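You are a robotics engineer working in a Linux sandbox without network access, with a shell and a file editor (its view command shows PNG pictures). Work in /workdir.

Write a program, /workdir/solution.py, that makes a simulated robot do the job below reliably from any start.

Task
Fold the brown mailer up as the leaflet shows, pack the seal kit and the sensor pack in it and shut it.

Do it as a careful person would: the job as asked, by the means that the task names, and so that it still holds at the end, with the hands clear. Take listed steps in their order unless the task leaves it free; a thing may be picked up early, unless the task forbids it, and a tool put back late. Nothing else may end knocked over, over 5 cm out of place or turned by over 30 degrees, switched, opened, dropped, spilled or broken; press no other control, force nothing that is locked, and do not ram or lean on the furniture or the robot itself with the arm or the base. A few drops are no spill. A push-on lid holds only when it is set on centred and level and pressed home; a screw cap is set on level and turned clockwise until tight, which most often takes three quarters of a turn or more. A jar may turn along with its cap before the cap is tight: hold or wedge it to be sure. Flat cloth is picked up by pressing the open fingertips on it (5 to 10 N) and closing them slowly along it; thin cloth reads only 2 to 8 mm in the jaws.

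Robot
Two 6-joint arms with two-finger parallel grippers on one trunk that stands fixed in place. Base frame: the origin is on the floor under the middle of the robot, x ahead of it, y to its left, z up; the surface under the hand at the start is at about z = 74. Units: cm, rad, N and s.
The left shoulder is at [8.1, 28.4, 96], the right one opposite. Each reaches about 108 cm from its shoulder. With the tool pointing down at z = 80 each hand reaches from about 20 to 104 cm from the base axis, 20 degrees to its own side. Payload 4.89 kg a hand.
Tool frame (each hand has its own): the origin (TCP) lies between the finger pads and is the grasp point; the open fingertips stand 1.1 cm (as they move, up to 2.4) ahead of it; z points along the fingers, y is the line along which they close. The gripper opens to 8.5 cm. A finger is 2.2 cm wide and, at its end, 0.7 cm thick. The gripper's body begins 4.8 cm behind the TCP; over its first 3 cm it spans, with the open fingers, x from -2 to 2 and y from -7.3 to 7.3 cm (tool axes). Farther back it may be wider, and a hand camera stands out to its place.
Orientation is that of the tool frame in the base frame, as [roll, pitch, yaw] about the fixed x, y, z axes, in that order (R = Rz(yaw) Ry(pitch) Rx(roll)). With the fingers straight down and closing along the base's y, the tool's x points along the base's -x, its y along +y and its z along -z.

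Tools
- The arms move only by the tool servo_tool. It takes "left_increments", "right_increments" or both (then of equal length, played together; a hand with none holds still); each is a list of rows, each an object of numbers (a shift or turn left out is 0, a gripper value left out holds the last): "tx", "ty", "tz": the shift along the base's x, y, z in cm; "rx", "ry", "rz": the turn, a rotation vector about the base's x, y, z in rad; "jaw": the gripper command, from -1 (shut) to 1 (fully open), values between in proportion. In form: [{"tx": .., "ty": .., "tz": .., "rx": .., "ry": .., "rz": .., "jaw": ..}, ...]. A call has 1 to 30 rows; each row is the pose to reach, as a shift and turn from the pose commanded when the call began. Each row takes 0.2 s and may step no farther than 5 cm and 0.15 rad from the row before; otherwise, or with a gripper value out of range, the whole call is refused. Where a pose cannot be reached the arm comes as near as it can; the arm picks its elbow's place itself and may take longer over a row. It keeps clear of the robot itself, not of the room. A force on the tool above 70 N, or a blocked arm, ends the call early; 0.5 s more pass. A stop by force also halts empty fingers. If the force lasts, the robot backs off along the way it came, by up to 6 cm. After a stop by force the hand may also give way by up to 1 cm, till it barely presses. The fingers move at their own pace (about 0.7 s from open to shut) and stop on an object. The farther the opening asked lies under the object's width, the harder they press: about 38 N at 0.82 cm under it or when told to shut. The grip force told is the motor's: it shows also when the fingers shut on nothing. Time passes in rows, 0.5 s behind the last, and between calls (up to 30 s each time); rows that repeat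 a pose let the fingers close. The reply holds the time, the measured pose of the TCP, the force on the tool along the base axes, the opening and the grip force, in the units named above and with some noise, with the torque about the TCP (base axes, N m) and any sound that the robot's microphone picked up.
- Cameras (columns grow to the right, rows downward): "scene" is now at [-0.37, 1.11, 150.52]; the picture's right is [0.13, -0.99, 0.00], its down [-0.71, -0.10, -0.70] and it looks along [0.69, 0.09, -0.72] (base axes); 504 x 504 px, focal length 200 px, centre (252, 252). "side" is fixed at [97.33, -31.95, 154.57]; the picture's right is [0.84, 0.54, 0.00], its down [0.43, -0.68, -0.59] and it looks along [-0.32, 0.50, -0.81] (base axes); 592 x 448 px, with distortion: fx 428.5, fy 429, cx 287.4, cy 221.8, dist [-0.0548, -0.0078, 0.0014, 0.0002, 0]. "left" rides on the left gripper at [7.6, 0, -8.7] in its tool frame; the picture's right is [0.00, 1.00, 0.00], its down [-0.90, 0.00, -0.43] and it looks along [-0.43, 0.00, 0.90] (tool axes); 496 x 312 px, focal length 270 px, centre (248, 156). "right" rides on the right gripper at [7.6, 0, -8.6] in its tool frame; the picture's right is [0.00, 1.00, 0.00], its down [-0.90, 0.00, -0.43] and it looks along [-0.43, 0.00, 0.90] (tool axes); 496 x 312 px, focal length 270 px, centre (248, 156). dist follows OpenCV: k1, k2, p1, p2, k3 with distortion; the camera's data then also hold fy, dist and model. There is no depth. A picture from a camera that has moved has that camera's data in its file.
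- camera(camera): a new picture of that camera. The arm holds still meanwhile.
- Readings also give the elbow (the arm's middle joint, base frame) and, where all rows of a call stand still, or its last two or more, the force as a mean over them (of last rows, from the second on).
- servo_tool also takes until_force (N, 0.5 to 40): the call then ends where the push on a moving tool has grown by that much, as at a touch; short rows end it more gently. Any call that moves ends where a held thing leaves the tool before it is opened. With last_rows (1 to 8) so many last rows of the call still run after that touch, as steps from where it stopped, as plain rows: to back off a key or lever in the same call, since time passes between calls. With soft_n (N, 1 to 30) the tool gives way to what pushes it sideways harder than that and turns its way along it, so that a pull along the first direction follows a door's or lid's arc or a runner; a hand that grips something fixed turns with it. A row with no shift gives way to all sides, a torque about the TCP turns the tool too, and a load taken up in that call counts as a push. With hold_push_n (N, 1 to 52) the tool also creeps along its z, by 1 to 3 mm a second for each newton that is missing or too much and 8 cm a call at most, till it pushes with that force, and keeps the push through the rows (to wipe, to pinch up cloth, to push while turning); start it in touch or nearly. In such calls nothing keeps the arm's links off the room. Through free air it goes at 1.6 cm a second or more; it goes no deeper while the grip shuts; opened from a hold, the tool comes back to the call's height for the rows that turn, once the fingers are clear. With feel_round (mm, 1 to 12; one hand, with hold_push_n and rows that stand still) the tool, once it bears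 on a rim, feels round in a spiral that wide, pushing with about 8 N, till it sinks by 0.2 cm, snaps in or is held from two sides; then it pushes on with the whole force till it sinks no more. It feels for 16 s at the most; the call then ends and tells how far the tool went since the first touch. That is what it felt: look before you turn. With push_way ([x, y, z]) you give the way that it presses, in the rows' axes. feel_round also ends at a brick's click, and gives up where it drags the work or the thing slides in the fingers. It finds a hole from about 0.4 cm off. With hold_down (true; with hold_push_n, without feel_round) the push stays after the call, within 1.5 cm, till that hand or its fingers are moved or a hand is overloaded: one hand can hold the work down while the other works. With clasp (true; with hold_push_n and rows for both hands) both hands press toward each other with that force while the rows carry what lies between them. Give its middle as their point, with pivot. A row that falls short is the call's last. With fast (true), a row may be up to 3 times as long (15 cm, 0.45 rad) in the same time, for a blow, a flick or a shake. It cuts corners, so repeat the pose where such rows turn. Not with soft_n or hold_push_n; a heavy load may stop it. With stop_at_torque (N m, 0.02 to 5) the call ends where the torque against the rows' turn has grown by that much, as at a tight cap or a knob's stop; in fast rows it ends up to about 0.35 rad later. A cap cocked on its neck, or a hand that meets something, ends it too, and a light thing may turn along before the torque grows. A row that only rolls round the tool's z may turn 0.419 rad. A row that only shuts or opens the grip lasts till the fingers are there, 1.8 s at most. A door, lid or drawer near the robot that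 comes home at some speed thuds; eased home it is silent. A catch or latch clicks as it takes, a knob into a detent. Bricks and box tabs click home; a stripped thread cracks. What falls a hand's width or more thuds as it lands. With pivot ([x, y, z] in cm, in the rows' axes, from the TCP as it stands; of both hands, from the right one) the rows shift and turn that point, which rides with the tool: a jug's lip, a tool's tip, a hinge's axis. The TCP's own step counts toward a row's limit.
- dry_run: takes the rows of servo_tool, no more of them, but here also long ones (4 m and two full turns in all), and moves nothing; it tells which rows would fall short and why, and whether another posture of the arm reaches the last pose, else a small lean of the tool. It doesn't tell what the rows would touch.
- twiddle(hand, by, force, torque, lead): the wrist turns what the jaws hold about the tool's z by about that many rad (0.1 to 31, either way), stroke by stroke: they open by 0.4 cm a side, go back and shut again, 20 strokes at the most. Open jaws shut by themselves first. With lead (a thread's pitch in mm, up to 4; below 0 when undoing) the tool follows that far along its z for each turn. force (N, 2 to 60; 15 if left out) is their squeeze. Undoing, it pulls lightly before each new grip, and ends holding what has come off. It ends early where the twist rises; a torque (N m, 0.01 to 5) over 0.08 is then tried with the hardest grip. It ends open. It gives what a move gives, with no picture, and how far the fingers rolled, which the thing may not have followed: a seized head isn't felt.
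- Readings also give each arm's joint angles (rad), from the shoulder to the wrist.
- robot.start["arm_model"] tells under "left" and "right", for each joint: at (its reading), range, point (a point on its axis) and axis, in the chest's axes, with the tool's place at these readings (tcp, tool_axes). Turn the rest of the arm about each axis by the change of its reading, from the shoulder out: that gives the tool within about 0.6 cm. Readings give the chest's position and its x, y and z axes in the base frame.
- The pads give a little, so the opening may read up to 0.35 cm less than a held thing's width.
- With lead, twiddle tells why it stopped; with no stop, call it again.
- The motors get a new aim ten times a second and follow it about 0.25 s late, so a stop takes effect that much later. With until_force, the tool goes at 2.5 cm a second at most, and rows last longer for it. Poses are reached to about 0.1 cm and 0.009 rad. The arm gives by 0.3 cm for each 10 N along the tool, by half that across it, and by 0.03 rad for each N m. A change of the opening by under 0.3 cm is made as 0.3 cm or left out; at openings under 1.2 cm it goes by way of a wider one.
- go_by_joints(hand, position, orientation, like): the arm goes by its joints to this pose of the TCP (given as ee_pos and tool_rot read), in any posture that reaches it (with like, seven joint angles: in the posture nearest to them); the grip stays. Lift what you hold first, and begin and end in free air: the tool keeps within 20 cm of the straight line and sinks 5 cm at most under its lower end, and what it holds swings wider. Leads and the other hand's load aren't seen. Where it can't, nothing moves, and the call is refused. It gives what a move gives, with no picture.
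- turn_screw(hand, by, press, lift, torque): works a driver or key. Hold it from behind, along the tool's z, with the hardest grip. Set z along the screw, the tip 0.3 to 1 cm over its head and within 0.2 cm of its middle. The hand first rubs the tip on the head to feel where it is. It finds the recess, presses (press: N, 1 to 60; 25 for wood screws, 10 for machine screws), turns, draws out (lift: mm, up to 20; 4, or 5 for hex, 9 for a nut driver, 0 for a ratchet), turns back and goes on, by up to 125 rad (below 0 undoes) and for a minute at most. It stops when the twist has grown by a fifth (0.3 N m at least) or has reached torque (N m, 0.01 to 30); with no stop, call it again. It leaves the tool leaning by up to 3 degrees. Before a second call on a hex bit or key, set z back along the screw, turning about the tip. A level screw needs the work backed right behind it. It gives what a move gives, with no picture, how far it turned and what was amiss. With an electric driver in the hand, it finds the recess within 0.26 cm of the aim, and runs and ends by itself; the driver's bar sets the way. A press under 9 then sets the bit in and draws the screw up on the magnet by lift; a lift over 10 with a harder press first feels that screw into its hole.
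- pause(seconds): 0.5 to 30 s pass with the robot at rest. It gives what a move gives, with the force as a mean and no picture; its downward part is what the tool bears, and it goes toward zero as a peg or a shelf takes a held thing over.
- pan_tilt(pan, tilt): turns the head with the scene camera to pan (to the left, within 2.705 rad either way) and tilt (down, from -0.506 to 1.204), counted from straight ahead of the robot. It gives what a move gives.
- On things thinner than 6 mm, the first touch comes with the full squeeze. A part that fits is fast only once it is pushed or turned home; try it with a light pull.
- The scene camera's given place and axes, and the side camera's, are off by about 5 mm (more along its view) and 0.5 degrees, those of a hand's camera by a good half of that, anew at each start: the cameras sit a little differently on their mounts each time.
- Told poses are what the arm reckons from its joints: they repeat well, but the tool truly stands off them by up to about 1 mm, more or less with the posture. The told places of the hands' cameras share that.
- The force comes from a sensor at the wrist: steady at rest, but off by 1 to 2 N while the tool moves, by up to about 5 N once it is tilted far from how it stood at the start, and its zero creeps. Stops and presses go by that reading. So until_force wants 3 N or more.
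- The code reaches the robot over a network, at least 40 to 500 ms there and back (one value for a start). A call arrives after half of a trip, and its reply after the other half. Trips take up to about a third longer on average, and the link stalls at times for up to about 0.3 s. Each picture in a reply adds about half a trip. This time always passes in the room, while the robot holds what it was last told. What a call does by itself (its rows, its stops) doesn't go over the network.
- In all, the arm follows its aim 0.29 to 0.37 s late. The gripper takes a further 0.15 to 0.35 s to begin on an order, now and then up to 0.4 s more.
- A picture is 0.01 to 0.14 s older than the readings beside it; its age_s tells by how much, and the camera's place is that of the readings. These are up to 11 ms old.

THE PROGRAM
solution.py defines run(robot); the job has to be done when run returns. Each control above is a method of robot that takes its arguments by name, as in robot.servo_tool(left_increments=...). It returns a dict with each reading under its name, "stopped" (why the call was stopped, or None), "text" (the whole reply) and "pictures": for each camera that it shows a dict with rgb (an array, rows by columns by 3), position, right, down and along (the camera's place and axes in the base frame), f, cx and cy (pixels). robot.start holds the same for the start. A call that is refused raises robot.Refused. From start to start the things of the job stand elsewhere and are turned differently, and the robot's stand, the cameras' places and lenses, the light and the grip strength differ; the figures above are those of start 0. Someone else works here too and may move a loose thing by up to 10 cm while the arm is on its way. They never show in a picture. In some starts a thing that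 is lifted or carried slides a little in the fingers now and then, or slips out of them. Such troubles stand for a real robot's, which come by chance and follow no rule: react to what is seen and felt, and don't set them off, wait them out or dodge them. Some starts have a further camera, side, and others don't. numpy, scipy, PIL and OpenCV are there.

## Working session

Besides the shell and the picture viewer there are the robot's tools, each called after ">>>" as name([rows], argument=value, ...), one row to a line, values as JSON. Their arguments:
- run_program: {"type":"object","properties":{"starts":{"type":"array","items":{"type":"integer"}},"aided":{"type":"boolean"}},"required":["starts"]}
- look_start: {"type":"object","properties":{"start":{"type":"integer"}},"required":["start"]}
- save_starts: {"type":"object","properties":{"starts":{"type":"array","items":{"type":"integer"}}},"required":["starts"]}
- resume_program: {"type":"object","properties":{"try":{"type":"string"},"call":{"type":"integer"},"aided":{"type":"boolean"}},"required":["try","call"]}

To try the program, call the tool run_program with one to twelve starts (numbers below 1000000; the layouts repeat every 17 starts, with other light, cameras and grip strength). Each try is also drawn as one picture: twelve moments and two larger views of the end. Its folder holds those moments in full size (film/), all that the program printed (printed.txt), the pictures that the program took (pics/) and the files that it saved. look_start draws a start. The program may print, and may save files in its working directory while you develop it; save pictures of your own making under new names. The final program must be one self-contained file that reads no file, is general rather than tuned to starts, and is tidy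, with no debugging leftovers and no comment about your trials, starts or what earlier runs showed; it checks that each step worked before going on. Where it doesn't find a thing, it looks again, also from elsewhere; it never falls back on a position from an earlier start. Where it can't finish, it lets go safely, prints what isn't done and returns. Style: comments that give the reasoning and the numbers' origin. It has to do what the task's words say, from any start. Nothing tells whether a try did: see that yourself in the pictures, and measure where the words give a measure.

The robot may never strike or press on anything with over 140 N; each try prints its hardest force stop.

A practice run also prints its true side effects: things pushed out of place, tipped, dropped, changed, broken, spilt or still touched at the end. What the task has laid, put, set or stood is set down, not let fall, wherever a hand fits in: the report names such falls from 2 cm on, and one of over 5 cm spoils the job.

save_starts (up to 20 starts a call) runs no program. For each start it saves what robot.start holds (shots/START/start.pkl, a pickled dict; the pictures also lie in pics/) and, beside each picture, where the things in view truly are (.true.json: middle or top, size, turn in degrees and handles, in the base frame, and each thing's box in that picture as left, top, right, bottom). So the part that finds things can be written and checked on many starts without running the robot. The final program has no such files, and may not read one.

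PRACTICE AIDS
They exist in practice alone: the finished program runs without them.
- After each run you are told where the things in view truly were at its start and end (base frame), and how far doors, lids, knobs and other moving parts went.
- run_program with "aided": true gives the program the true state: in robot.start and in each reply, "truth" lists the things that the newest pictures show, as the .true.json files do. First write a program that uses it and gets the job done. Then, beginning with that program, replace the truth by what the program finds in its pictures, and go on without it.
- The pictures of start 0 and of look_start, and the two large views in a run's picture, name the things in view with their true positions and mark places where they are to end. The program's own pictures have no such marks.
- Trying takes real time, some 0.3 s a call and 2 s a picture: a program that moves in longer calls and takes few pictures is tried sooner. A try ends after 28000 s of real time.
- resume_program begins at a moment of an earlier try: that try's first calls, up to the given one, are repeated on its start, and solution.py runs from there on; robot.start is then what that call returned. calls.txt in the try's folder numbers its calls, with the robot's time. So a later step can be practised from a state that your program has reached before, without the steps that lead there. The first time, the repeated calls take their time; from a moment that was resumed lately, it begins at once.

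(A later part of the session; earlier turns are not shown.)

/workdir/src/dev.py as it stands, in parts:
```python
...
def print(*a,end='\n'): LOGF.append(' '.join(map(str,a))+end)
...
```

>>> run_program(starts=[212,213,214,215,216])

```text
start 212: the program ran to its end; ended at 1316 s after 495 calls; force stops 0; side effects: none; picture: runs/044_start212/film.png
truly, at the start (base frame, cm): brown mailer middle [73.3, -7.2, 74.1], turned -73.0 degrees; seal kit middle [71.9, 19.6, 74.8], turned 139.0 degrees; brown mailer inside top [73.7, -7.1, 74.3], turned -73.0 degrees; sensor pack middle [88.6, -26.4, 74.8], turned -168.0 degrees; brown mailer right front ear middle [69.0, -19.8, 74.1], turned to -0.0 degrees (shut 90.0, open 0.0); brown mailer right inner wall middle [78.5, -24.1, 74.1], turned to 0.0 degrees (shut 90.0, open 0.0); brown mailer right wall top middle [77.6, -21.2, 74.1], turned to 0.0 degrees (shut 90.0, open 0.0); brown mailer right outer wall middle [76.7, -18.3, 74.1], turned to -0.0 degrees (shut 90.0, open 0.0); brown mailer front wall middle [65.7, -9.6, 74.1], turned to 0.0 degrees (shut 90.0, open 0.0); brown mailer left inner wall middle [68.0, 9.7, 74.1], turned to 0.0 degrees (shut 90.0, open 0.0); brown mailer right back ear middle [84.0, -15.2, 74.1], turned to 0.0 degrees (shut 90.0, open 0.0); brown mailer left wall top middle [68.9, 6.8, 74.1], turned to 0.0 degrees (shut 90.0, open 0.0); brown mailer left front ear middle [62.6, 0.7, 74.1], turned to -0.0 degrees (shut 90.0, open 0.0); brown mailer left outer wall middle [69.8, 3.9, 74.1], turned to -0.0 degrees (shut 90.0, open 0.0); brown mailer back wall middle [80.9, -4.8, 74.1], turned to -0.0 degrees (shut 90.0, open 0.0); brown mailer left back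 ear middle [77.6, 5.4, 74.1], turned to 0.0 degrees (shut 90.0, open 0.0)
truly, at the end (base frame, cm): brown mailer middle [66.8, -3.0, 74.1], turned -90.0 degrees; seal kit middle [67.2, 0.6, 75.1], turned 178.0 degrees; brown mailer inside top [67.2, -3.0, 74.3], turned -90.0 degrees; sensor pack middle [67.1, -5.9, 75.1], turned -179.0 degrees; brown mailer right wall top middle [66.8, -11.5, 79.7], turned to 83.9 degrees (shut 90.0, open 0.0); brown mailer right front ear middle [63.8, -11.5, 76.8], turned to 89.4 degrees (shut 90.0, open 0.0); brown mailer right outer wall middle [66.8, -11.8, 76.9], turned to 89.5 degrees (shut 90.0, open 0.0); brown mailer right inner wall middle [66.8, -11.1, 77.0], turned to 95.4 degrees (shut 90.0, open 0.0); brown mailer right lid wing middle [66.9, -10.5, 77.4], turned to 94.9 degrees (shut 90.0, open 0.0); brown mailer right back ear middle [69.7, -11.5, 76.7], turned to 89.5 degrees (shut 90.0, open 0.0); brown mailer left wall top middle [66.8, 5.5, 79.7], turned to 83.4 degrees (shut 90.0, open 0.0); brown mailer left outer wall middle [66.8, 5.9, 76.9], turned to 89.5 degrees (shut 90.0, open 0.0); brown mailer left front ear middle [63.8, 5.5, 76.8], turned to 89.4 degrees (shut 90.0, open 0.0); brown mailer left inner wall middle [66.8, 5.2, 77.0], turned to 95.8 degrees (shut 90.0, open 0.0); brown mailer lid middle [66.8, -3.0, 79.4], turned to 91.5 degrees (shut 90.0, open 0.0); brown mailer left lid wing middle [66.8, 4.6, 77.4], turned to 92.1 degrees (shut 90.0, open 0.0)
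truly, parts that move: brown mailer right front ear turns from 90 (shut) to 0 (open) degrees: -0 at the start, -22.4 to 152.4 on the way, 89.4 at the end; brown mailer right inner wall turns from 90 (shut) to 0 (open) degrees: 0 at the start, 0 to 109 on the way, 95.4 at the end; brown mailer right wall top turns from 90 (shut) to 0 (open) degrees: 0 at the start, 0 to 99.1 on the way, 83.9 at the end; brown mailer right outer wall turns from 90 (shut) to 0 (open) degrees: -0 at the start, -0 to 90.5 on the way, 89.5 at the end; brown mailer front wall turns from 90 (shut) to 0 (open) degrees: 0 at the start, 0 to 144.2 on the way, 89.4 at the end; brown mailer left inner wall turns from 90 (shut) to 0 (open) degrees: 0 at the start, 0 to 108.9 on the way, 95.8 at the end; brown mailer right back ear turns from 90 (shut) to 0 (open) degrees: 0 at the start, -13.7 to 148.9 on the way, 89.5 at the end; brown mailer left wall top turns from 90 (shut) to 0 (open) degrees: 0 at the start, -0.6 to 98.6 on the way, 83.4 at the end
An attempt failed: the sensor pack has slipped.
Done: the mailer is folded, packed and shut.

start 213: the program ran to its end; ended at 1361 s after 501 calls; force stops 0; side effects: none; picture: runs/044_start213/film.png
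truly, at the start (base frame, cm): brown mailer middle [74.2, 10.0, 74.1], turned -160.0 degrees; seal kit middle [72.3, 35.1, 74.8], turned 110.0 degrees; brown mailer inside top [74.4, 9.7, 74.3], turned -160.0 degrees; sensor pack middle [71.2, -20.1, 74.8], turned 92.0 degrees; brown mailer right lid wing middle [70.5, -8.2, 74.1], turned to 0.0 degrees (shut 90.0, open 0.0); brown mailer tuck flap middle [82.1, -11.9, 74.1], turned to -0.0 degrees (shut 90.0, open 0.0); brown mailer right back ear middle [66.7, -1.0, 74.1], turned to 0.0 degrees (shut 90.0, open 0.0); brown mailer lid middle [79.6, -4.9, 74.1], turned to -0.0 degrees (shut 90.0, open 0.0); brown mailer back wall middle [76.9, 2.5, 74.1], turned to -0.0 degrees (shut 90.0, open 0.0); brown mailer right wall top middle [60.4, 5.1, 74.1], turned to 0.0 degrees (shut 90.0, open 0.0); brown mailer right inner wall middle [57.6, 4.1, 74.1], turned to 0.0 degrees (shut 90.0, open 0.0); brown mailer right outer wall middle [63.3, 6.1, 74.1], turned to -0.0 degrees (shut 90.0, open 0.0); brown mailer left lid wing middle [88.7, -1.7, 74.1], turned to 0.0 degrees (shut 90.0, open 0.0); brown mailer right front ear middle [61.4, 13.8, 74.1], turned to -0.0 degrees (shut 90.0, open 0.0); brown mailer front wall middle [71.6, 17.5, 74.1], turned to 0.0 degrees (shut 90.0, open 0.0); brown mailer left back ear middle [87.0, 6.3, 74.1], turned to 0.0 degrees (shut 90.0, open 0.0)
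truly, at the end (base frame, cm): brown mailer middle [66.2, -3.1, 74.1], turned -90.0 degrees; seal kit middle [66.6, 0.5, 75.1], turned 179.0 degrees; brown mailer inside top [66.6, -3.1, 74.3], turned -90.0 degrees; sensor pack middle [66.7, -6.1, 75.1], turned -179.0 degrees; brown mailer right wall top middle [66.3, -11.6, 79.7], turned to 83.4 degrees (shut 90.0, open 0.0); brown mailer right front ear middle [63.3, -11.6, 76.8], turned to 89.4 degrees (shut 90.0, open 0.0); brown mailer right outer wall middle [66.3, -12.0, 76.9], turned to 89.5 degrees (shut 90.0, open 0.0); brown mailer right inner wall middle [66.3, -11.2, 77.0], turned to 95.8 degrees (shut 90.0, open 0.0); brown mailer right lid wing middle [66.4, -10.7, 77.4], turned to 94.3 degrees (shut 90.0, open 0.0); brown mailer right back ear middle [69.2, -11.6, 76.7], turned to 89.5 degrees (shut 90.0, open 0.0); brown mailer left wall top middle [66.1, 5.4, 79.7], turned to 87.6 degrees (shut 90.0, open 0.0); brown mailer left outer wall middle [66.1, 5.7, 76.9], turned to 89.5 degrees (shut 90.0, open 0.0); brown mailer left front ear middle [63.2, 5.4, 76.8], turned to 89.4 degrees (shut 90.0, open 0.0); brown mailer lid middle [66.3, -3.1, 79.4], turned to 91.5 degrees (shut 90.0, open 0.0); brown mailer left inner wall middle [66.2, 5.0, 77.0], turned to 91.6 degrees (shut 90.0, open 0.0); brown mailer left lid wing middle [66.2, 4.5, 77.4], turned to 94.0 degrees (shut 90.0, open 0.0)
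truly, parts that move: brown mailer right lid wing turns from 90 (shut) to 0 (open) degrees: 0 at the start, -1.5 to 159.1 on the way, 94.3 at the end; brown mailer tuck flap turns from 90 (shut) to 0 (open) degrees: -0 at the start, -0.6 to 106.3 on the way, 88 at the end; brown mailer right back ear turns from 90 (shut) to 0 (open) degrees: 0 at the start, -18.4 to 148.8 on the way, 89.5 at the end; brown mailer lid turns from 90 (shut) to 0 (open) degrees: -0 at the start, -6.9 to 91.5 on the way, 91.5 at the end; brown mailer back wall turns from 90 (shut) to 0 (open) degrees: -0 at the start, -0 to 144.2 on the way, 91 at the end; brown mailer right wall top turns from 90 (shut) to 0 (open) degrees: 0 at the start, 0 to 99.6 on the way, 83.4 at the end; brown mailer right inner wall turns from 90 (shut) to 0 (open) degrees: 0 at the start, 0 to 108.7 on the way, 95.8 at the end; brown mailer right outer wall turns from 90 (shut) to 0 (open) degrees: -0 at the start, -0 to 90.5 on the way, 89.5 at the end
Done: the mailer is folded, packed and shut.

start 214: the program ran to its end; ended at 1292 s after 494 calls; force stops 0; side effects: none; picture: runs/044_start214/film.png
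truly, at the start (base frame, cm): brown mailer middle [73.0, 8.9, 74.1], turned -155.0 degrees; seal kit middle [67.1, 32.0, 74.8], turned -27.0 degrees; brown mailer inside top [73.2, 8.6, 74.3], turned -155.0 degrees; sensor pack middle [79.7, -33.4, 74.8], turned -66.0 degrees; brown mailer front wall middle [69.6, 16.1, 74.1], turned to 0.0 degrees (shut 90.0, open 0.0); brown mailer right front ear middle [59.9, 11.4, 74.1], turned to -0.0 degrees (shut 90.0, open 0.0); brown mailer left front ear middle [79.4, 20.7, 74.1], turned to -0.0 degrees (shut 90.0, open 0.0); brown mailer right outer wall middle [62.5, 4.0, 74.1], turned to -0.0 degrees (shut 90.0, open 0.0); brown mailer right wall top middle [59.7, 2.7, 74.1], turned to 0.0 degrees (shut 90.0, open 0.0); brown mailer right inner wall middle [57.0, 1.4, 74.1], turned to 0.0 degrees (shut 90.0, open 0.0); brown mailer left outer wall middle [83.5, 13.9, 74.1], turned to -0.0 degrees (shut 90.0, open 0.0); brown mailer right lid wing middle [71.0, -9.6, 74.1], turned to 0.0 degrees (shut 90.0, open 0.0); brown mailer left wall top middle [86.3, 15.2, 74.1], turned to 0.0 degrees (shut 90.0, open 0.0); brown mailer back wall middle [76.4, 1.7, 74.1], turned to -0.0 degrees (shut 90.0, open 0.0); brown mailer tuck flap middle [83.0, -12.1, 74.1], turned to -0.0 degrees (shut 90.0, open 0.0); brown mailer right back ear middle [66.6, -2.8, 74.1], turned to 0.0 degrees (shut 90.0, open 0.0)
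truly, at the end (base frame, cm): brown mailer middle [61.1, -3.1, 74.1], turned -90.0 degrees; seal kit middle [61.8, 0.6, 75.1], turned 0.0 degrees; brown mailer inside top [61.5, -3.1, 74.3], turned -90.0 degrees; sensor pack middle [61.6, -6.0, 75.1], turned 0.0 degrees; brown mailer right wall top middle [61.0, -11.6, 79.7], turned to 87.0 degrees (shut 90.0, open 0.0); brown mailer right front ear middle [58.1, -11.6, 76.8], turned to 89.4 degrees (shut 90.0, open 0.0); brown mailer right outer wall middle [61.0, -12.0, 76.9], turned to 89.5 degrees (shut 90.0, open 0.0); brown mailer right inner wall middle [61.0, -11.3, 77.0], turned to 92.3 degrees (shut 90.0, open 0.0); brown mailer right lid wing middle [61.1, -10.7, 77.5], turned to 93.8 degrees (shut 90.0, open 0.0); brown mailer right back ear middle [64.0, -11.6, 76.7], turned to 89.5 degrees (shut 90.0, open 0.0); brown mailer left wall top middle [61.1, 5.4, 79.7], turned to 84.4 degrees (shut 90.0, open 0.0); brown mailer left outer wall middle [61.1, 5.7, 76.9], turned to 89.5 degrees (shut 90.0, open 0.0); brown mailer left front ear middle [58.2, 5.4, 76.8], turned to 89.4 degrees (shut 90.0, open 0.0); brown mailer lid middle [61.2, -3.1, 79.5], turned to 91.3 degrees (shut 90.0, open 0.0); brown mailer left inner wall middle [61.1, 5.0, 77.0], turned to 94.8 degrees (shut 90.0, open 0.0); brown mailer left lid wing middle [61.2, 4.5, 77.5], turned to 92.6 degrees (shut 90.0, open 0.0)
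truly, parts that move: brown mailer front wall turns from 90 (shut) to 0 (open) degrees: 0 at the start, 0 to 145.1 on the way, 89.7 at the end; brown mailer right front ear turns from 90 (shut) to 0 (open) degrees: -0 at the start, -24.7 to 152.2 on the way, 89.4 at the end; brown mailer left front ear turns from 90 (shut) to 0 (open) degrees: -0 at the start, -24.7 to 152.8 on the way, 89.4 at the end; brown mailer right outer wall turns from 90 (shut) to 0 (open) degrees: -0 at the start, -0 to 90.5 on the way, 89.5 at the end; brown mailer right wall top turns from 90 (shut) to 0 (open) degrees: 0 at the start, 0 to 99.6 on the way, 87 at the end; brown mailer right inner wall turns from 90 (shut) to 0 (open) degrees: 0 at the start, 0 to 109.5 on the way, 92.3 at the end; brown mailer left outer wall turns from 90 (shut) to 0 (open) degrees: -0 at the start, -0 to 90.5 on the way, 89.5 at the end; brown mailer right lid wing turns from 90 (shut) to 0 (open) degrees: 0 at the start, -1.5 to 158.8 on the way, 93.8 at the end
An attempt failed: the seal kit is not in the jaws.
Done: the mailer is folded, packed and shut.

start 215: the program ran to its end; ended at 1245 s after 470 calls; force stops 0; side effects: none; picture: runs/044_start215/film.png
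truly, at the start (base frame, cm): brown mailer middle [72.1, 0.1, 74.1], turned 46.0 degrees; seal kit middle [63.2, 36.2, 74.8], turned -123.0 degrees; brown mailer inside top [71.9, 0.4, 74.3], turned 46.0 degrees; sensor pack middle [72.6, -24.4, 74.8], turned -141.0 degrees; brown mailer right lid wing middle [67.5, 18.2, 74.1], turned to 0.0 degrees (shut 90.0, open 0.0); brown mailer tuck flap middle [55.5, 16.4, 74.1], turned to -0.0 degrees (shut 90.0, open 0.0); brown mailer lid middle [60.8, 11.2, 74.1], turned to -0.0 degrees (shut 90.0, open 0.0); brown mailer right back ear middle [74.1, 13.3, 74.1], turned to 0.0 degrees (shut 90.0, open 0.0); brown mailer back wall middle [66.4, 5.7, 74.1], turned to -0.0 degrees (shut 90.0, open 0.0); brown mailer right wall top middle [82.4, 10.6, 74.1], turned to 0.0 degrees (shut 90.0, open 0.0); brown mailer right outer wall middle [80.3, 8.4, 74.1], turned to -0.0 degrees (shut 90.0, open 0.0); brown mailer right inner wall middle [84.5, 12.8, 74.1], turned to 0.0 degrees (shut 90.0, open 0.0); brown mailer left lid wing middle [54.0, 4.3, 74.1], turned to 0.0 degrees (shut 90.0, open 0.0); brown mailer left inner wall middle [59.8, -12.5, 74.1], turned to 0.0 degrees (shut 90.0, open 0.0); brown mailer left front ear middle [70.2, -13.1, 74.1], turned to -0.0 degrees (shut 90.0, open 0.0); brown mailer left wall top middle [61.9, -10.4, 74.1], turned to 0.0 degrees (shut 90.0, open 0.0)
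truly, at the end (base frame, cm): brown mailer middle [62.0, -3.2, 74.1], turned -90.0 degrees; seal kit middle [62.3, 0.3, 75.1], turned -179.0 degrees; brown mailer inside top [62.4, -3.2, 74.3], turned -90.0 degrees; sensor pack middle [62.5, -6.1, 75.1], turned 180.0 degrees; brown mailer right wall top middle [62.0, -11.8, 79.7], turned to 84.9 degrees (shut 90.0, open 0.0); brown mailer right front ear middle [59.1, -11.7, 76.8], turned to 89.4 degrees (shut 90.0, open 0.0); brown mailer right outer wall middle [62.0, -12.1, 76.9], turned to 89.5 degrees (shut 90.0, open 0.0); brown mailer right inner wall middle [62.0, -11.4, 77.0], turned to 94.3 degrees (shut 90.0, open 0.0); brown mailer right lid wing middle [62.1, -10.8, 77.5], turned to 93.3 degrees (shut 90.0, open 0.0); brown mailer right back ear middle [65.0, -11.7, 76.7], turned to 89.5 degrees (shut 90.0, open 0.0); brown mailer left wall top middle [62.0, 5.3, 79.7], turned to 83.0 degrees (shut 90.0, open 0.0); brown mailer left outer wall middle [62.0, 5.6, 76.9], turned to 89.5 degrees (shut 90.0, open 0.0); brown mailer left front ear middle [59.1, 5.3, 76.8], turned to 89.4 degrees (shut 90.0, open 0.0); brown mailer lid middle [62.1, -3.2, 79.5], turned to 91.1 degrees (shut 90.0, open 0.0); brown mailer left inner wall middle [62.0, 4.9, 77.0], turned to 96.2 degrees (shut 90.0, open 0.0); brown mailer left lid wing middle [62.1, 4.3, 77.5], turned to 93.7 degrees (shut 90.0, open 0.0)
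truly, parts that move: brown mailer right lid wing turns from 90 (shut) to 0 (open) degrees: 0 at the start, -1.5 to 158.3 on the way, 93.3 at the end; brown mailer tuck flap turns from 90 (shut) to 0 (open) degrees: -0 at the start, -1.2 to 113.3 on the way, 88.4 at the end; brown mailer lid turns from 90 (shut) to 0 (open) degrees: -0 at the start, -6.8 to 91.1 on the way, 91.1 at the end; brown mailer right back ear turns from 90 (shut) to 0 (open) degrees: 0 at the start, -19.4 to 150.7 on the way, 89.5 at the end; brown mailer back wall turns from 90 (shut) to 0 (open) degrees: -0 at the start, -0 to 144.6 on the way, 90.9 at the end; brown mailer right wall top turns from 90 (shut) to 0 (open) degrees: 0 at the start, 0 to 99.6 on the way, 84.9 at the end; brown mailer right outer wall turns from 90 (shut) to 0 (open) degrees: -0 at the start, -0 to 90.5 on the way, 89.5 at the end; brown mailer right inner wall turns from 90 (shut) to 0 (open) degrees: 0 at the start, 0 to 107.6 on the way, 94.3 at the end
An attempt failed: the sensor pack is not in the jaws.
Done: the mailer is folded, packed and shut.

start 216: the program ran to its end; ended at 1444 s after 473 calls; force stops 0; side effects: none; picture: runs/044_start216/film.png
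truly, at the start (base frame, cm): brown mailer middle [59.0, 4.7, 74.1], turned -50.0 degrees; seal kit middle [64.6, 34.1, 74.8], turned -155.0 degrees; brown mailer inside top [59.3, 4.9, 74.3], turned -50.0 degrees; sensor pack middle [82.1, -28.5, 74.8], turned -145.0 degrees; brown mailer right inner wall middle [70.3, -8.9, 74.1], turned to 0.0 degrees (shut 90.0, open 0.0); brown mailer right front ear middle [59.8, -8.6, 74.1], turned to -0.0 degrees (shut 90.0, open 0.0); brown mailer right wall top middle [68.4, -6.6, 74.1], turned to 0.0 degrees (shut 90.0, open 0.0); brown mailer right outer wall middle [66.4, -4.2, 74.1], turned to -0.0 degrees (shut 90.0, open 0.0); brown mailer left lid wing middle [65.0, 22.3, 74.1], turned to 0.0 degrees (shut 90.0, open 0.0); brown mailer right back ear middle [71.9, 1.4, 74.1], turned to 0.0 degrees (shut 90.0, open 0.0); brown mailer front wall middle [52.8, -0.4, 74.1], turned to 0.0 degrees (shut 90.0, open 0.0); brown mailer left back ear middle [58.1, 18.0, 74.1], turned to 0.0 degrees (shut 90.0, open 0.0); brown mailer tuck flap middle [76.9, 19.6, 74.1], turned to -0.0 degrees (shut 90.0, open 0.0); brown mailer lid middle [71.1, 14.8, 74.1], turned to -0.0 degrees (shut 90.0, open 0.0); brown mailer left inner wall middle [47.6, 18.3, 74.1], turned to 0.0 degrees (shut 90.0, open 0.0); brown mailer left wall top middle [49.6, 16.0, 74.1], turned to 0.0 degrees (shut 90.0, open 0.0)
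truly, at the end (base frame, cm): brown mailer middle [56.5, -3.2, 74.1], turned -90.0 degrees; seal kit middle [57.0, 0.5, 75.1], turned -179.0 degrees; brown mailer inside top [56.9, -3.2, 74.3], turned -90.0 degrees; sensor pack middle [56.9, -6.1, 75.1], turned -179.0 degrees; brown mailer right wall top middle [56.6, -11.7, 79.7], turned to 85.4 degrees (shut 90.0, open 0.0); brown mailer right front ear middle [53.6, -11.7, 76.8], turned to 89.4 degrees (shut 90.0, open 0.0); brown mailer right outer wall middle [56.6, -12.1, 76.9], turned to 89.5 degrees (shut 90.0, open 0.0); brown mailer right inner wall middle [56.6, -11.3, 77.0], turned to 93.8 degrees (shut 90.0, open 0.0); brown mailer right lid wing middle [56.6, -10.8, 77.4], turned to 91.9 degrees (shut 90.0, open 0.0); brown mailer right back ear middle [59.5, -11.7, 76.7], turned to 89.5 degrees (shut 90.0, open 0.0); brown mailer left wall top middle [56.5, 5.3, 79.7], turned to 87.6 degrees (shut 90.0, open 0.0); brown mailer left outer wall middle [56.5, 5.7, 76.9], turned to 89.5 degrees (shut 90.0, open 0.0); brown mailer left front ear middle [53.5, 5.3, 76.8], turned to 89.4 degrees (shut 90.0, open 0.0); brown mailer lid middle [56.6, -3.2, 79.4], turned to 91.5 degrees (shut 90.0, open 0.0); brown mailer left inner wall middle [56.5, 4.9, 77.0], turned to 91.7 degrees (shut 90.0, open 0.0); brown mailer left lid wing middle [56.6, 4.4, 77.4], turned to 92.2 degrees (shut 90.0, open 0.0)
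truly, parts that move: brown mailer right inner wall turns from 90 (shut) to 0 (open) degrees: 0 at the start, 0 to 109.6 on the way, 93.8 at the end; brown mailer right front ear turns from 90 (shut) to 0 (open) degrees: -0 at the start, -22.9 to 152 on the way, 89.4 at the end; brown mailer right wall top turns from 90 (shut) to 0 (open) degrees: 0 at the start, 0 to 99.6 on the way, 85.4 at the end; brown mailer right outer wall turns from 90 (shut) to 0 (open) degrees: -0 at the start, -0 to 90.5 on the way, 89.5 at the end; brown mailer left lid wing turns from 90 (shut) to 0 (open) degrees: 0 at the start, 0 to 157.3 on the way, 92.2 at the end; brown mailer right back ear turns from 90 (shut) to 0 (open) degrees: 0 at the start, -19.8 to 151.2 on the way, 89.5 at the end; brown mailer front wall turns from 90 (shut) to 0 (open) degrees: 0 at the start, 0 to 144.4 on the way, 89.4 at the end; brown mailer left back ear turns from 90 (shut) to 0 (open) degrees: 0 at the start, -19.8 to 151.6 on the way, 89.5 at the end
Done: the mailer is folded, packed and shut.
```

```bash
cd /workdir && mkdir -p my && python3 - <<'EOF'
import glob, os
from PIL import Image, ImageDraw
runs=sorted(glob.glob('runs/04[2-9]_start2*'))
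W,H=248,156
sheet=Image.new('RGB',(W*6,H*((len(runs)+2)//3)))
for i,r in enumerate(runs):
    for j,cam in enumerate(('left','right')):
        p=sorted(glob.glob(f'{r}/pics/*_{cam}.png'))[-1]
        im=Image.open(p).convert('RGB'); w,h=im.size
        im=im.crop((w//2-124,h//2-110,w//2+124,h//2+46)); ImageDraw.Draw(im).text((3,3),r[-3:]+' '+cam,fill='yellow')
        sheet.paste(im,((i%3*2+j)*W,i//3*H))
sheet.save('my/final_boxes.png'); print(len(runs))
EOF
grep -c "attempt" runs/04[2-9]_start2*/printed.txt
```

```text
17
runs/042_start200/printed.txt:0
runs/042_start201/printed.txt:0
runs/042_start202/printed.txt:0
runs/042_start203/printed.txt:0
runs/042_start204/printed.txt:0
runs/042_start205/printed.txt:0
runs/043_start206/printed.txt:0
runs/043_start207/printed.txt:0
runs/043_start208/printed.txt:0
runs/043_start209/printed.txt:0
runs/043_start210/printed.txt:0
runs/043_start211/printed.txt:0
runs/044_start212/printed.txt:1
runs/044_start213/printed.txt:0
runs/044_start214/printed.txt:1
runs/044_start215/printed.txt:1
runs/044_start216/printed.txt:0
```

View /workdir/my/final_boxes.png

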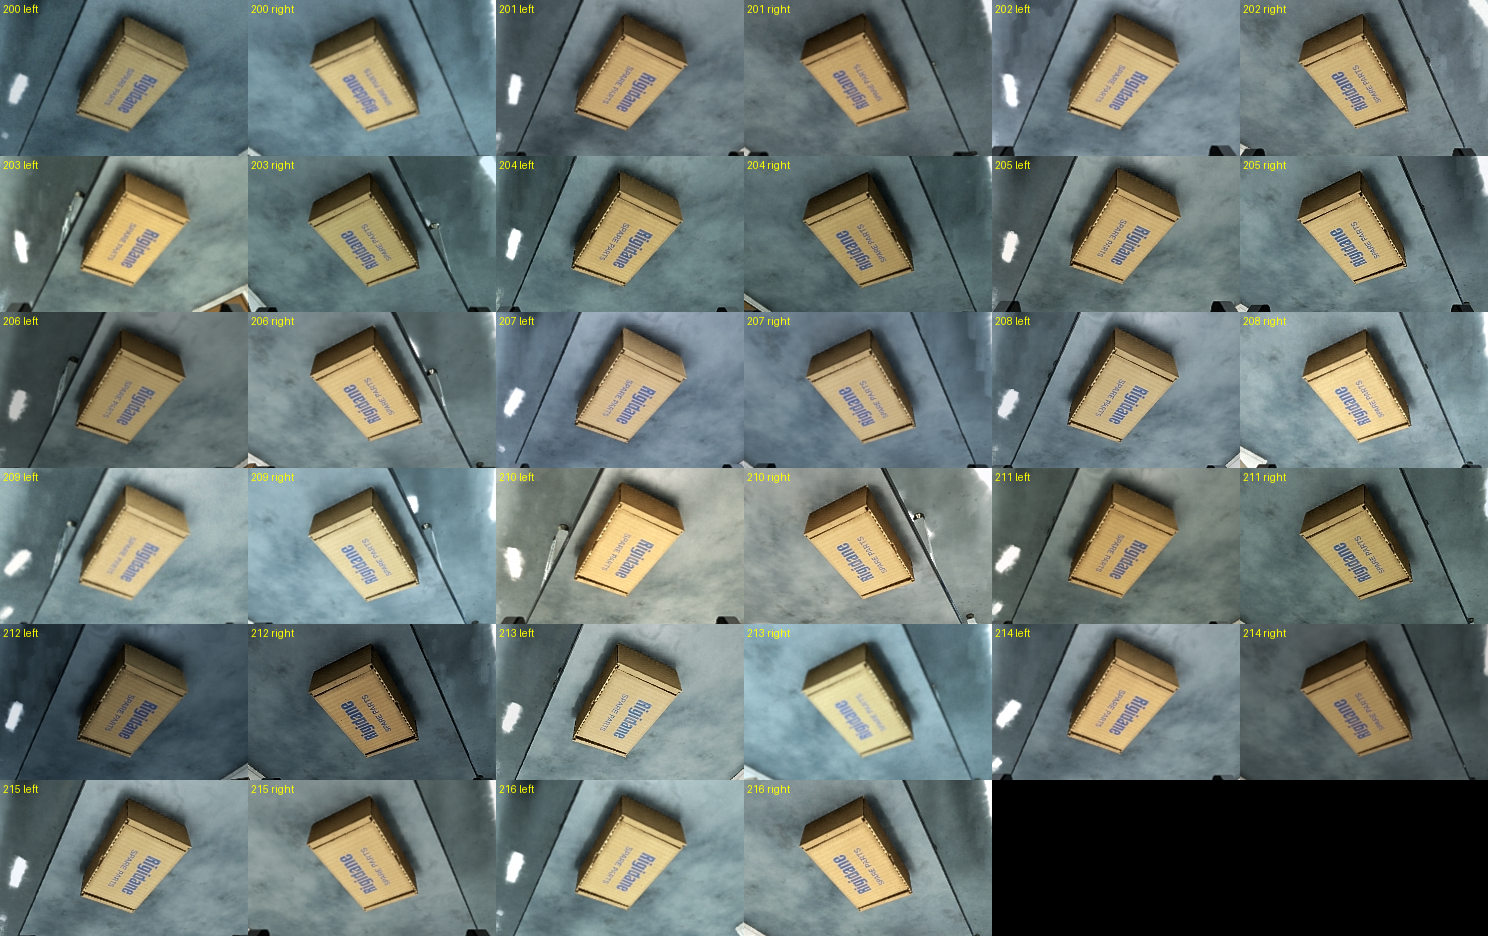

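```bash
cd /workdir && python3 - <<'EOF'
import glob
s=''.join(open(p).read() for p in sorted(glob.glob('src/[a-z]_*.py')))
print('solution.py is the final build:', s==open('solution.py').read())
EOF
ls -l --time-style=full-iso solution.py; grep -n -E "^import|^from|print\(" solution.py; for s in 212 214 215; do echo == $s; ls runs/044_start$s/pics | tr '\n' ' ' | sed 's/[0-9]*_[a-z]*.json //g; s/.png//g' | cut -c1-900; echo; done; head -5 runs/044_start212/calls.txt | cut -c1-200
```

```text
solution.py is the final build: True
-rw-r--r-- 1 agent agent 70002 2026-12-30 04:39:17.301552652 +0000 solution.py
10:from collections import namedtuple
11:from functools import partial
13:import cv2
14:import numpy as np
15:from scipy.spatial.transform import Rotation
1265:                print(f"An attempt failed: {failure}.")
1381:        print("Done: the mailer is folded, packed and shut.")
1383:        print(f"Stopped: {trouble}. Not done: {'; '.join(words for words, _ in todo)}.")
1388:            print(f"The hands could not be cleared: {trouble}.")
== 212
000_left 000_right 000_scene 000_side 003_scene 005_left 006_right 010_left 023_right 037_left 038_right 042_left 043_right 050_left 064_scene 066_left 067_right 074_right 085_scene 087_left 088_right 091_left 095_left 097_left 100_right 103_right 106_right 108_left 109_right 115_right 139_left 140_right 146_left 176_left 177_right 188_left 189_right 194_right 214_left 215_right 221_left 251_left 252_right 257_left 279_left 280_right 285_left 314_left 315_right 320_right 340_left 341_right 347_right 374_left 375_right 377_left 382_left 385_right 387_left 393_left 394_right 396_left 399_right 407_left 408_right 410_left 413_right 416_right 422_right 429_left 430_right 432_left 436_right 439_left 440_right 443_right 448_right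 450_left 452_right 458_left 459_right 461_left 464_right 471_left 484_left 485_right 490_right 503_left 504_right 509_right 523_left 524_right 530_right 549_left 550_

== 214
000_left 000_right 000_scene 000_side 003_scene 005_left 006_right 010_left 023_left 024_right 028_left 041_left 042_right 046_left 047_right 053_right 071_scene 073_left 074_right 081_right 095_scene 097_left 098_right 104_left 115_scene 117_left 118_right 120_left 124_left 126_left 128_right 132_right 134_right 136_left 137_right 143_right 166_left 167_right 173_left 201_left 202_right 212_left 213_right 219_right 239_left 240_right 245_left 276_left 277_right 282_left 302_left 303_right 309_left 336_left 337_right 343_right 363_left 364_right 369_right 396_left 397_right 399_left 405_left 407_right 409_left 415_left 416_right 418_left 421_right 429_left 430_right 432_left 435_right 439_right 444_right 446_left 448_right 455_left 456_right 458_left 461_right 467_left 480_left 481_right 486_right 499_left 500_right 505_right 520_left 521_right 526_right 548_left 549_right 

== 215
000_left 000_right 000_scene 000_side 003_scene 005_left 006_right 010_left 023_right 036_left 037_right 041_left 042_right 046_left 047_right 054_right 067_scene 069_left 070_right 077_left 087_scene 089_left 090_right 093_left 097_left 099_left 102_right 105_right 108_right 110_left 111_right 117_right 141_left 142_right 148_left 176_left 177_right 188_left 189_right 194_right 214_left 215_right 221_left 251_left 252_right 257_left 278_left 279_right 284_left 313_left 314_right 319_right 339_left 340_right 346_right 374_left 375_right 377_left 382_left 385_right 387_left 393_left 394_right 396_left 399_right 407_left 408_right 410_left 413_right 416_right 421_right 423_left 425_right 431_left 432_right 434_left 438_right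 444_left 457_left 458_right 463_right 476_left 477_right 482_right 497_left 498_right 503_right 523_left 524_right 

1 2.6 s servo_tool
2 3.9 s pan_tilt
3 4.0 s camera
4 6.5 s servo_tool
5 6.7 s camera
```

```bash
cd /workdir && python3 - <<'EOF'
from PIL import Image, ImageDraw
rows={'212':['416_right','422_right','432_left','436_right'],'214':['005_left','010_left','023_left','028_left'],'215':['006_right','023_right','037_right','042_right']}
sheet=Image.new('RGB',(372*4,234*3))
for i,(s,ps) in enumerate(rows.items()):
    for j,p in enumerate(ps):
        im=Image.open(f'runs/044_start{s}/pics/{p}.png').convert('RGB').resize((372,234)); ImageDraw.Draw(im).text((3,3),s+' '+p,fill='yellow'); sheet.paste(im,(372*j,234*i))
sheet.save('my/regrips.png')
EOF
```

```text
(no output)
```

View /workdir/my/regrips.png

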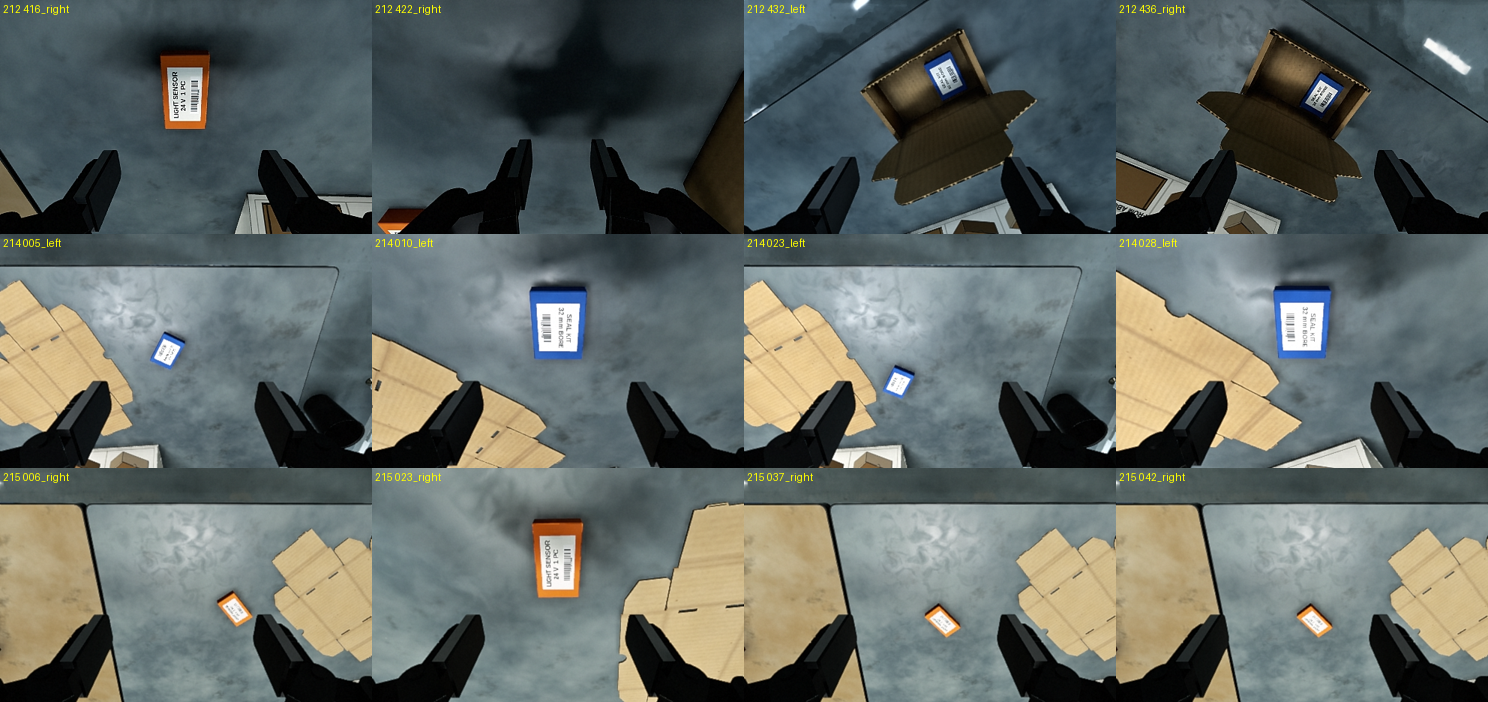

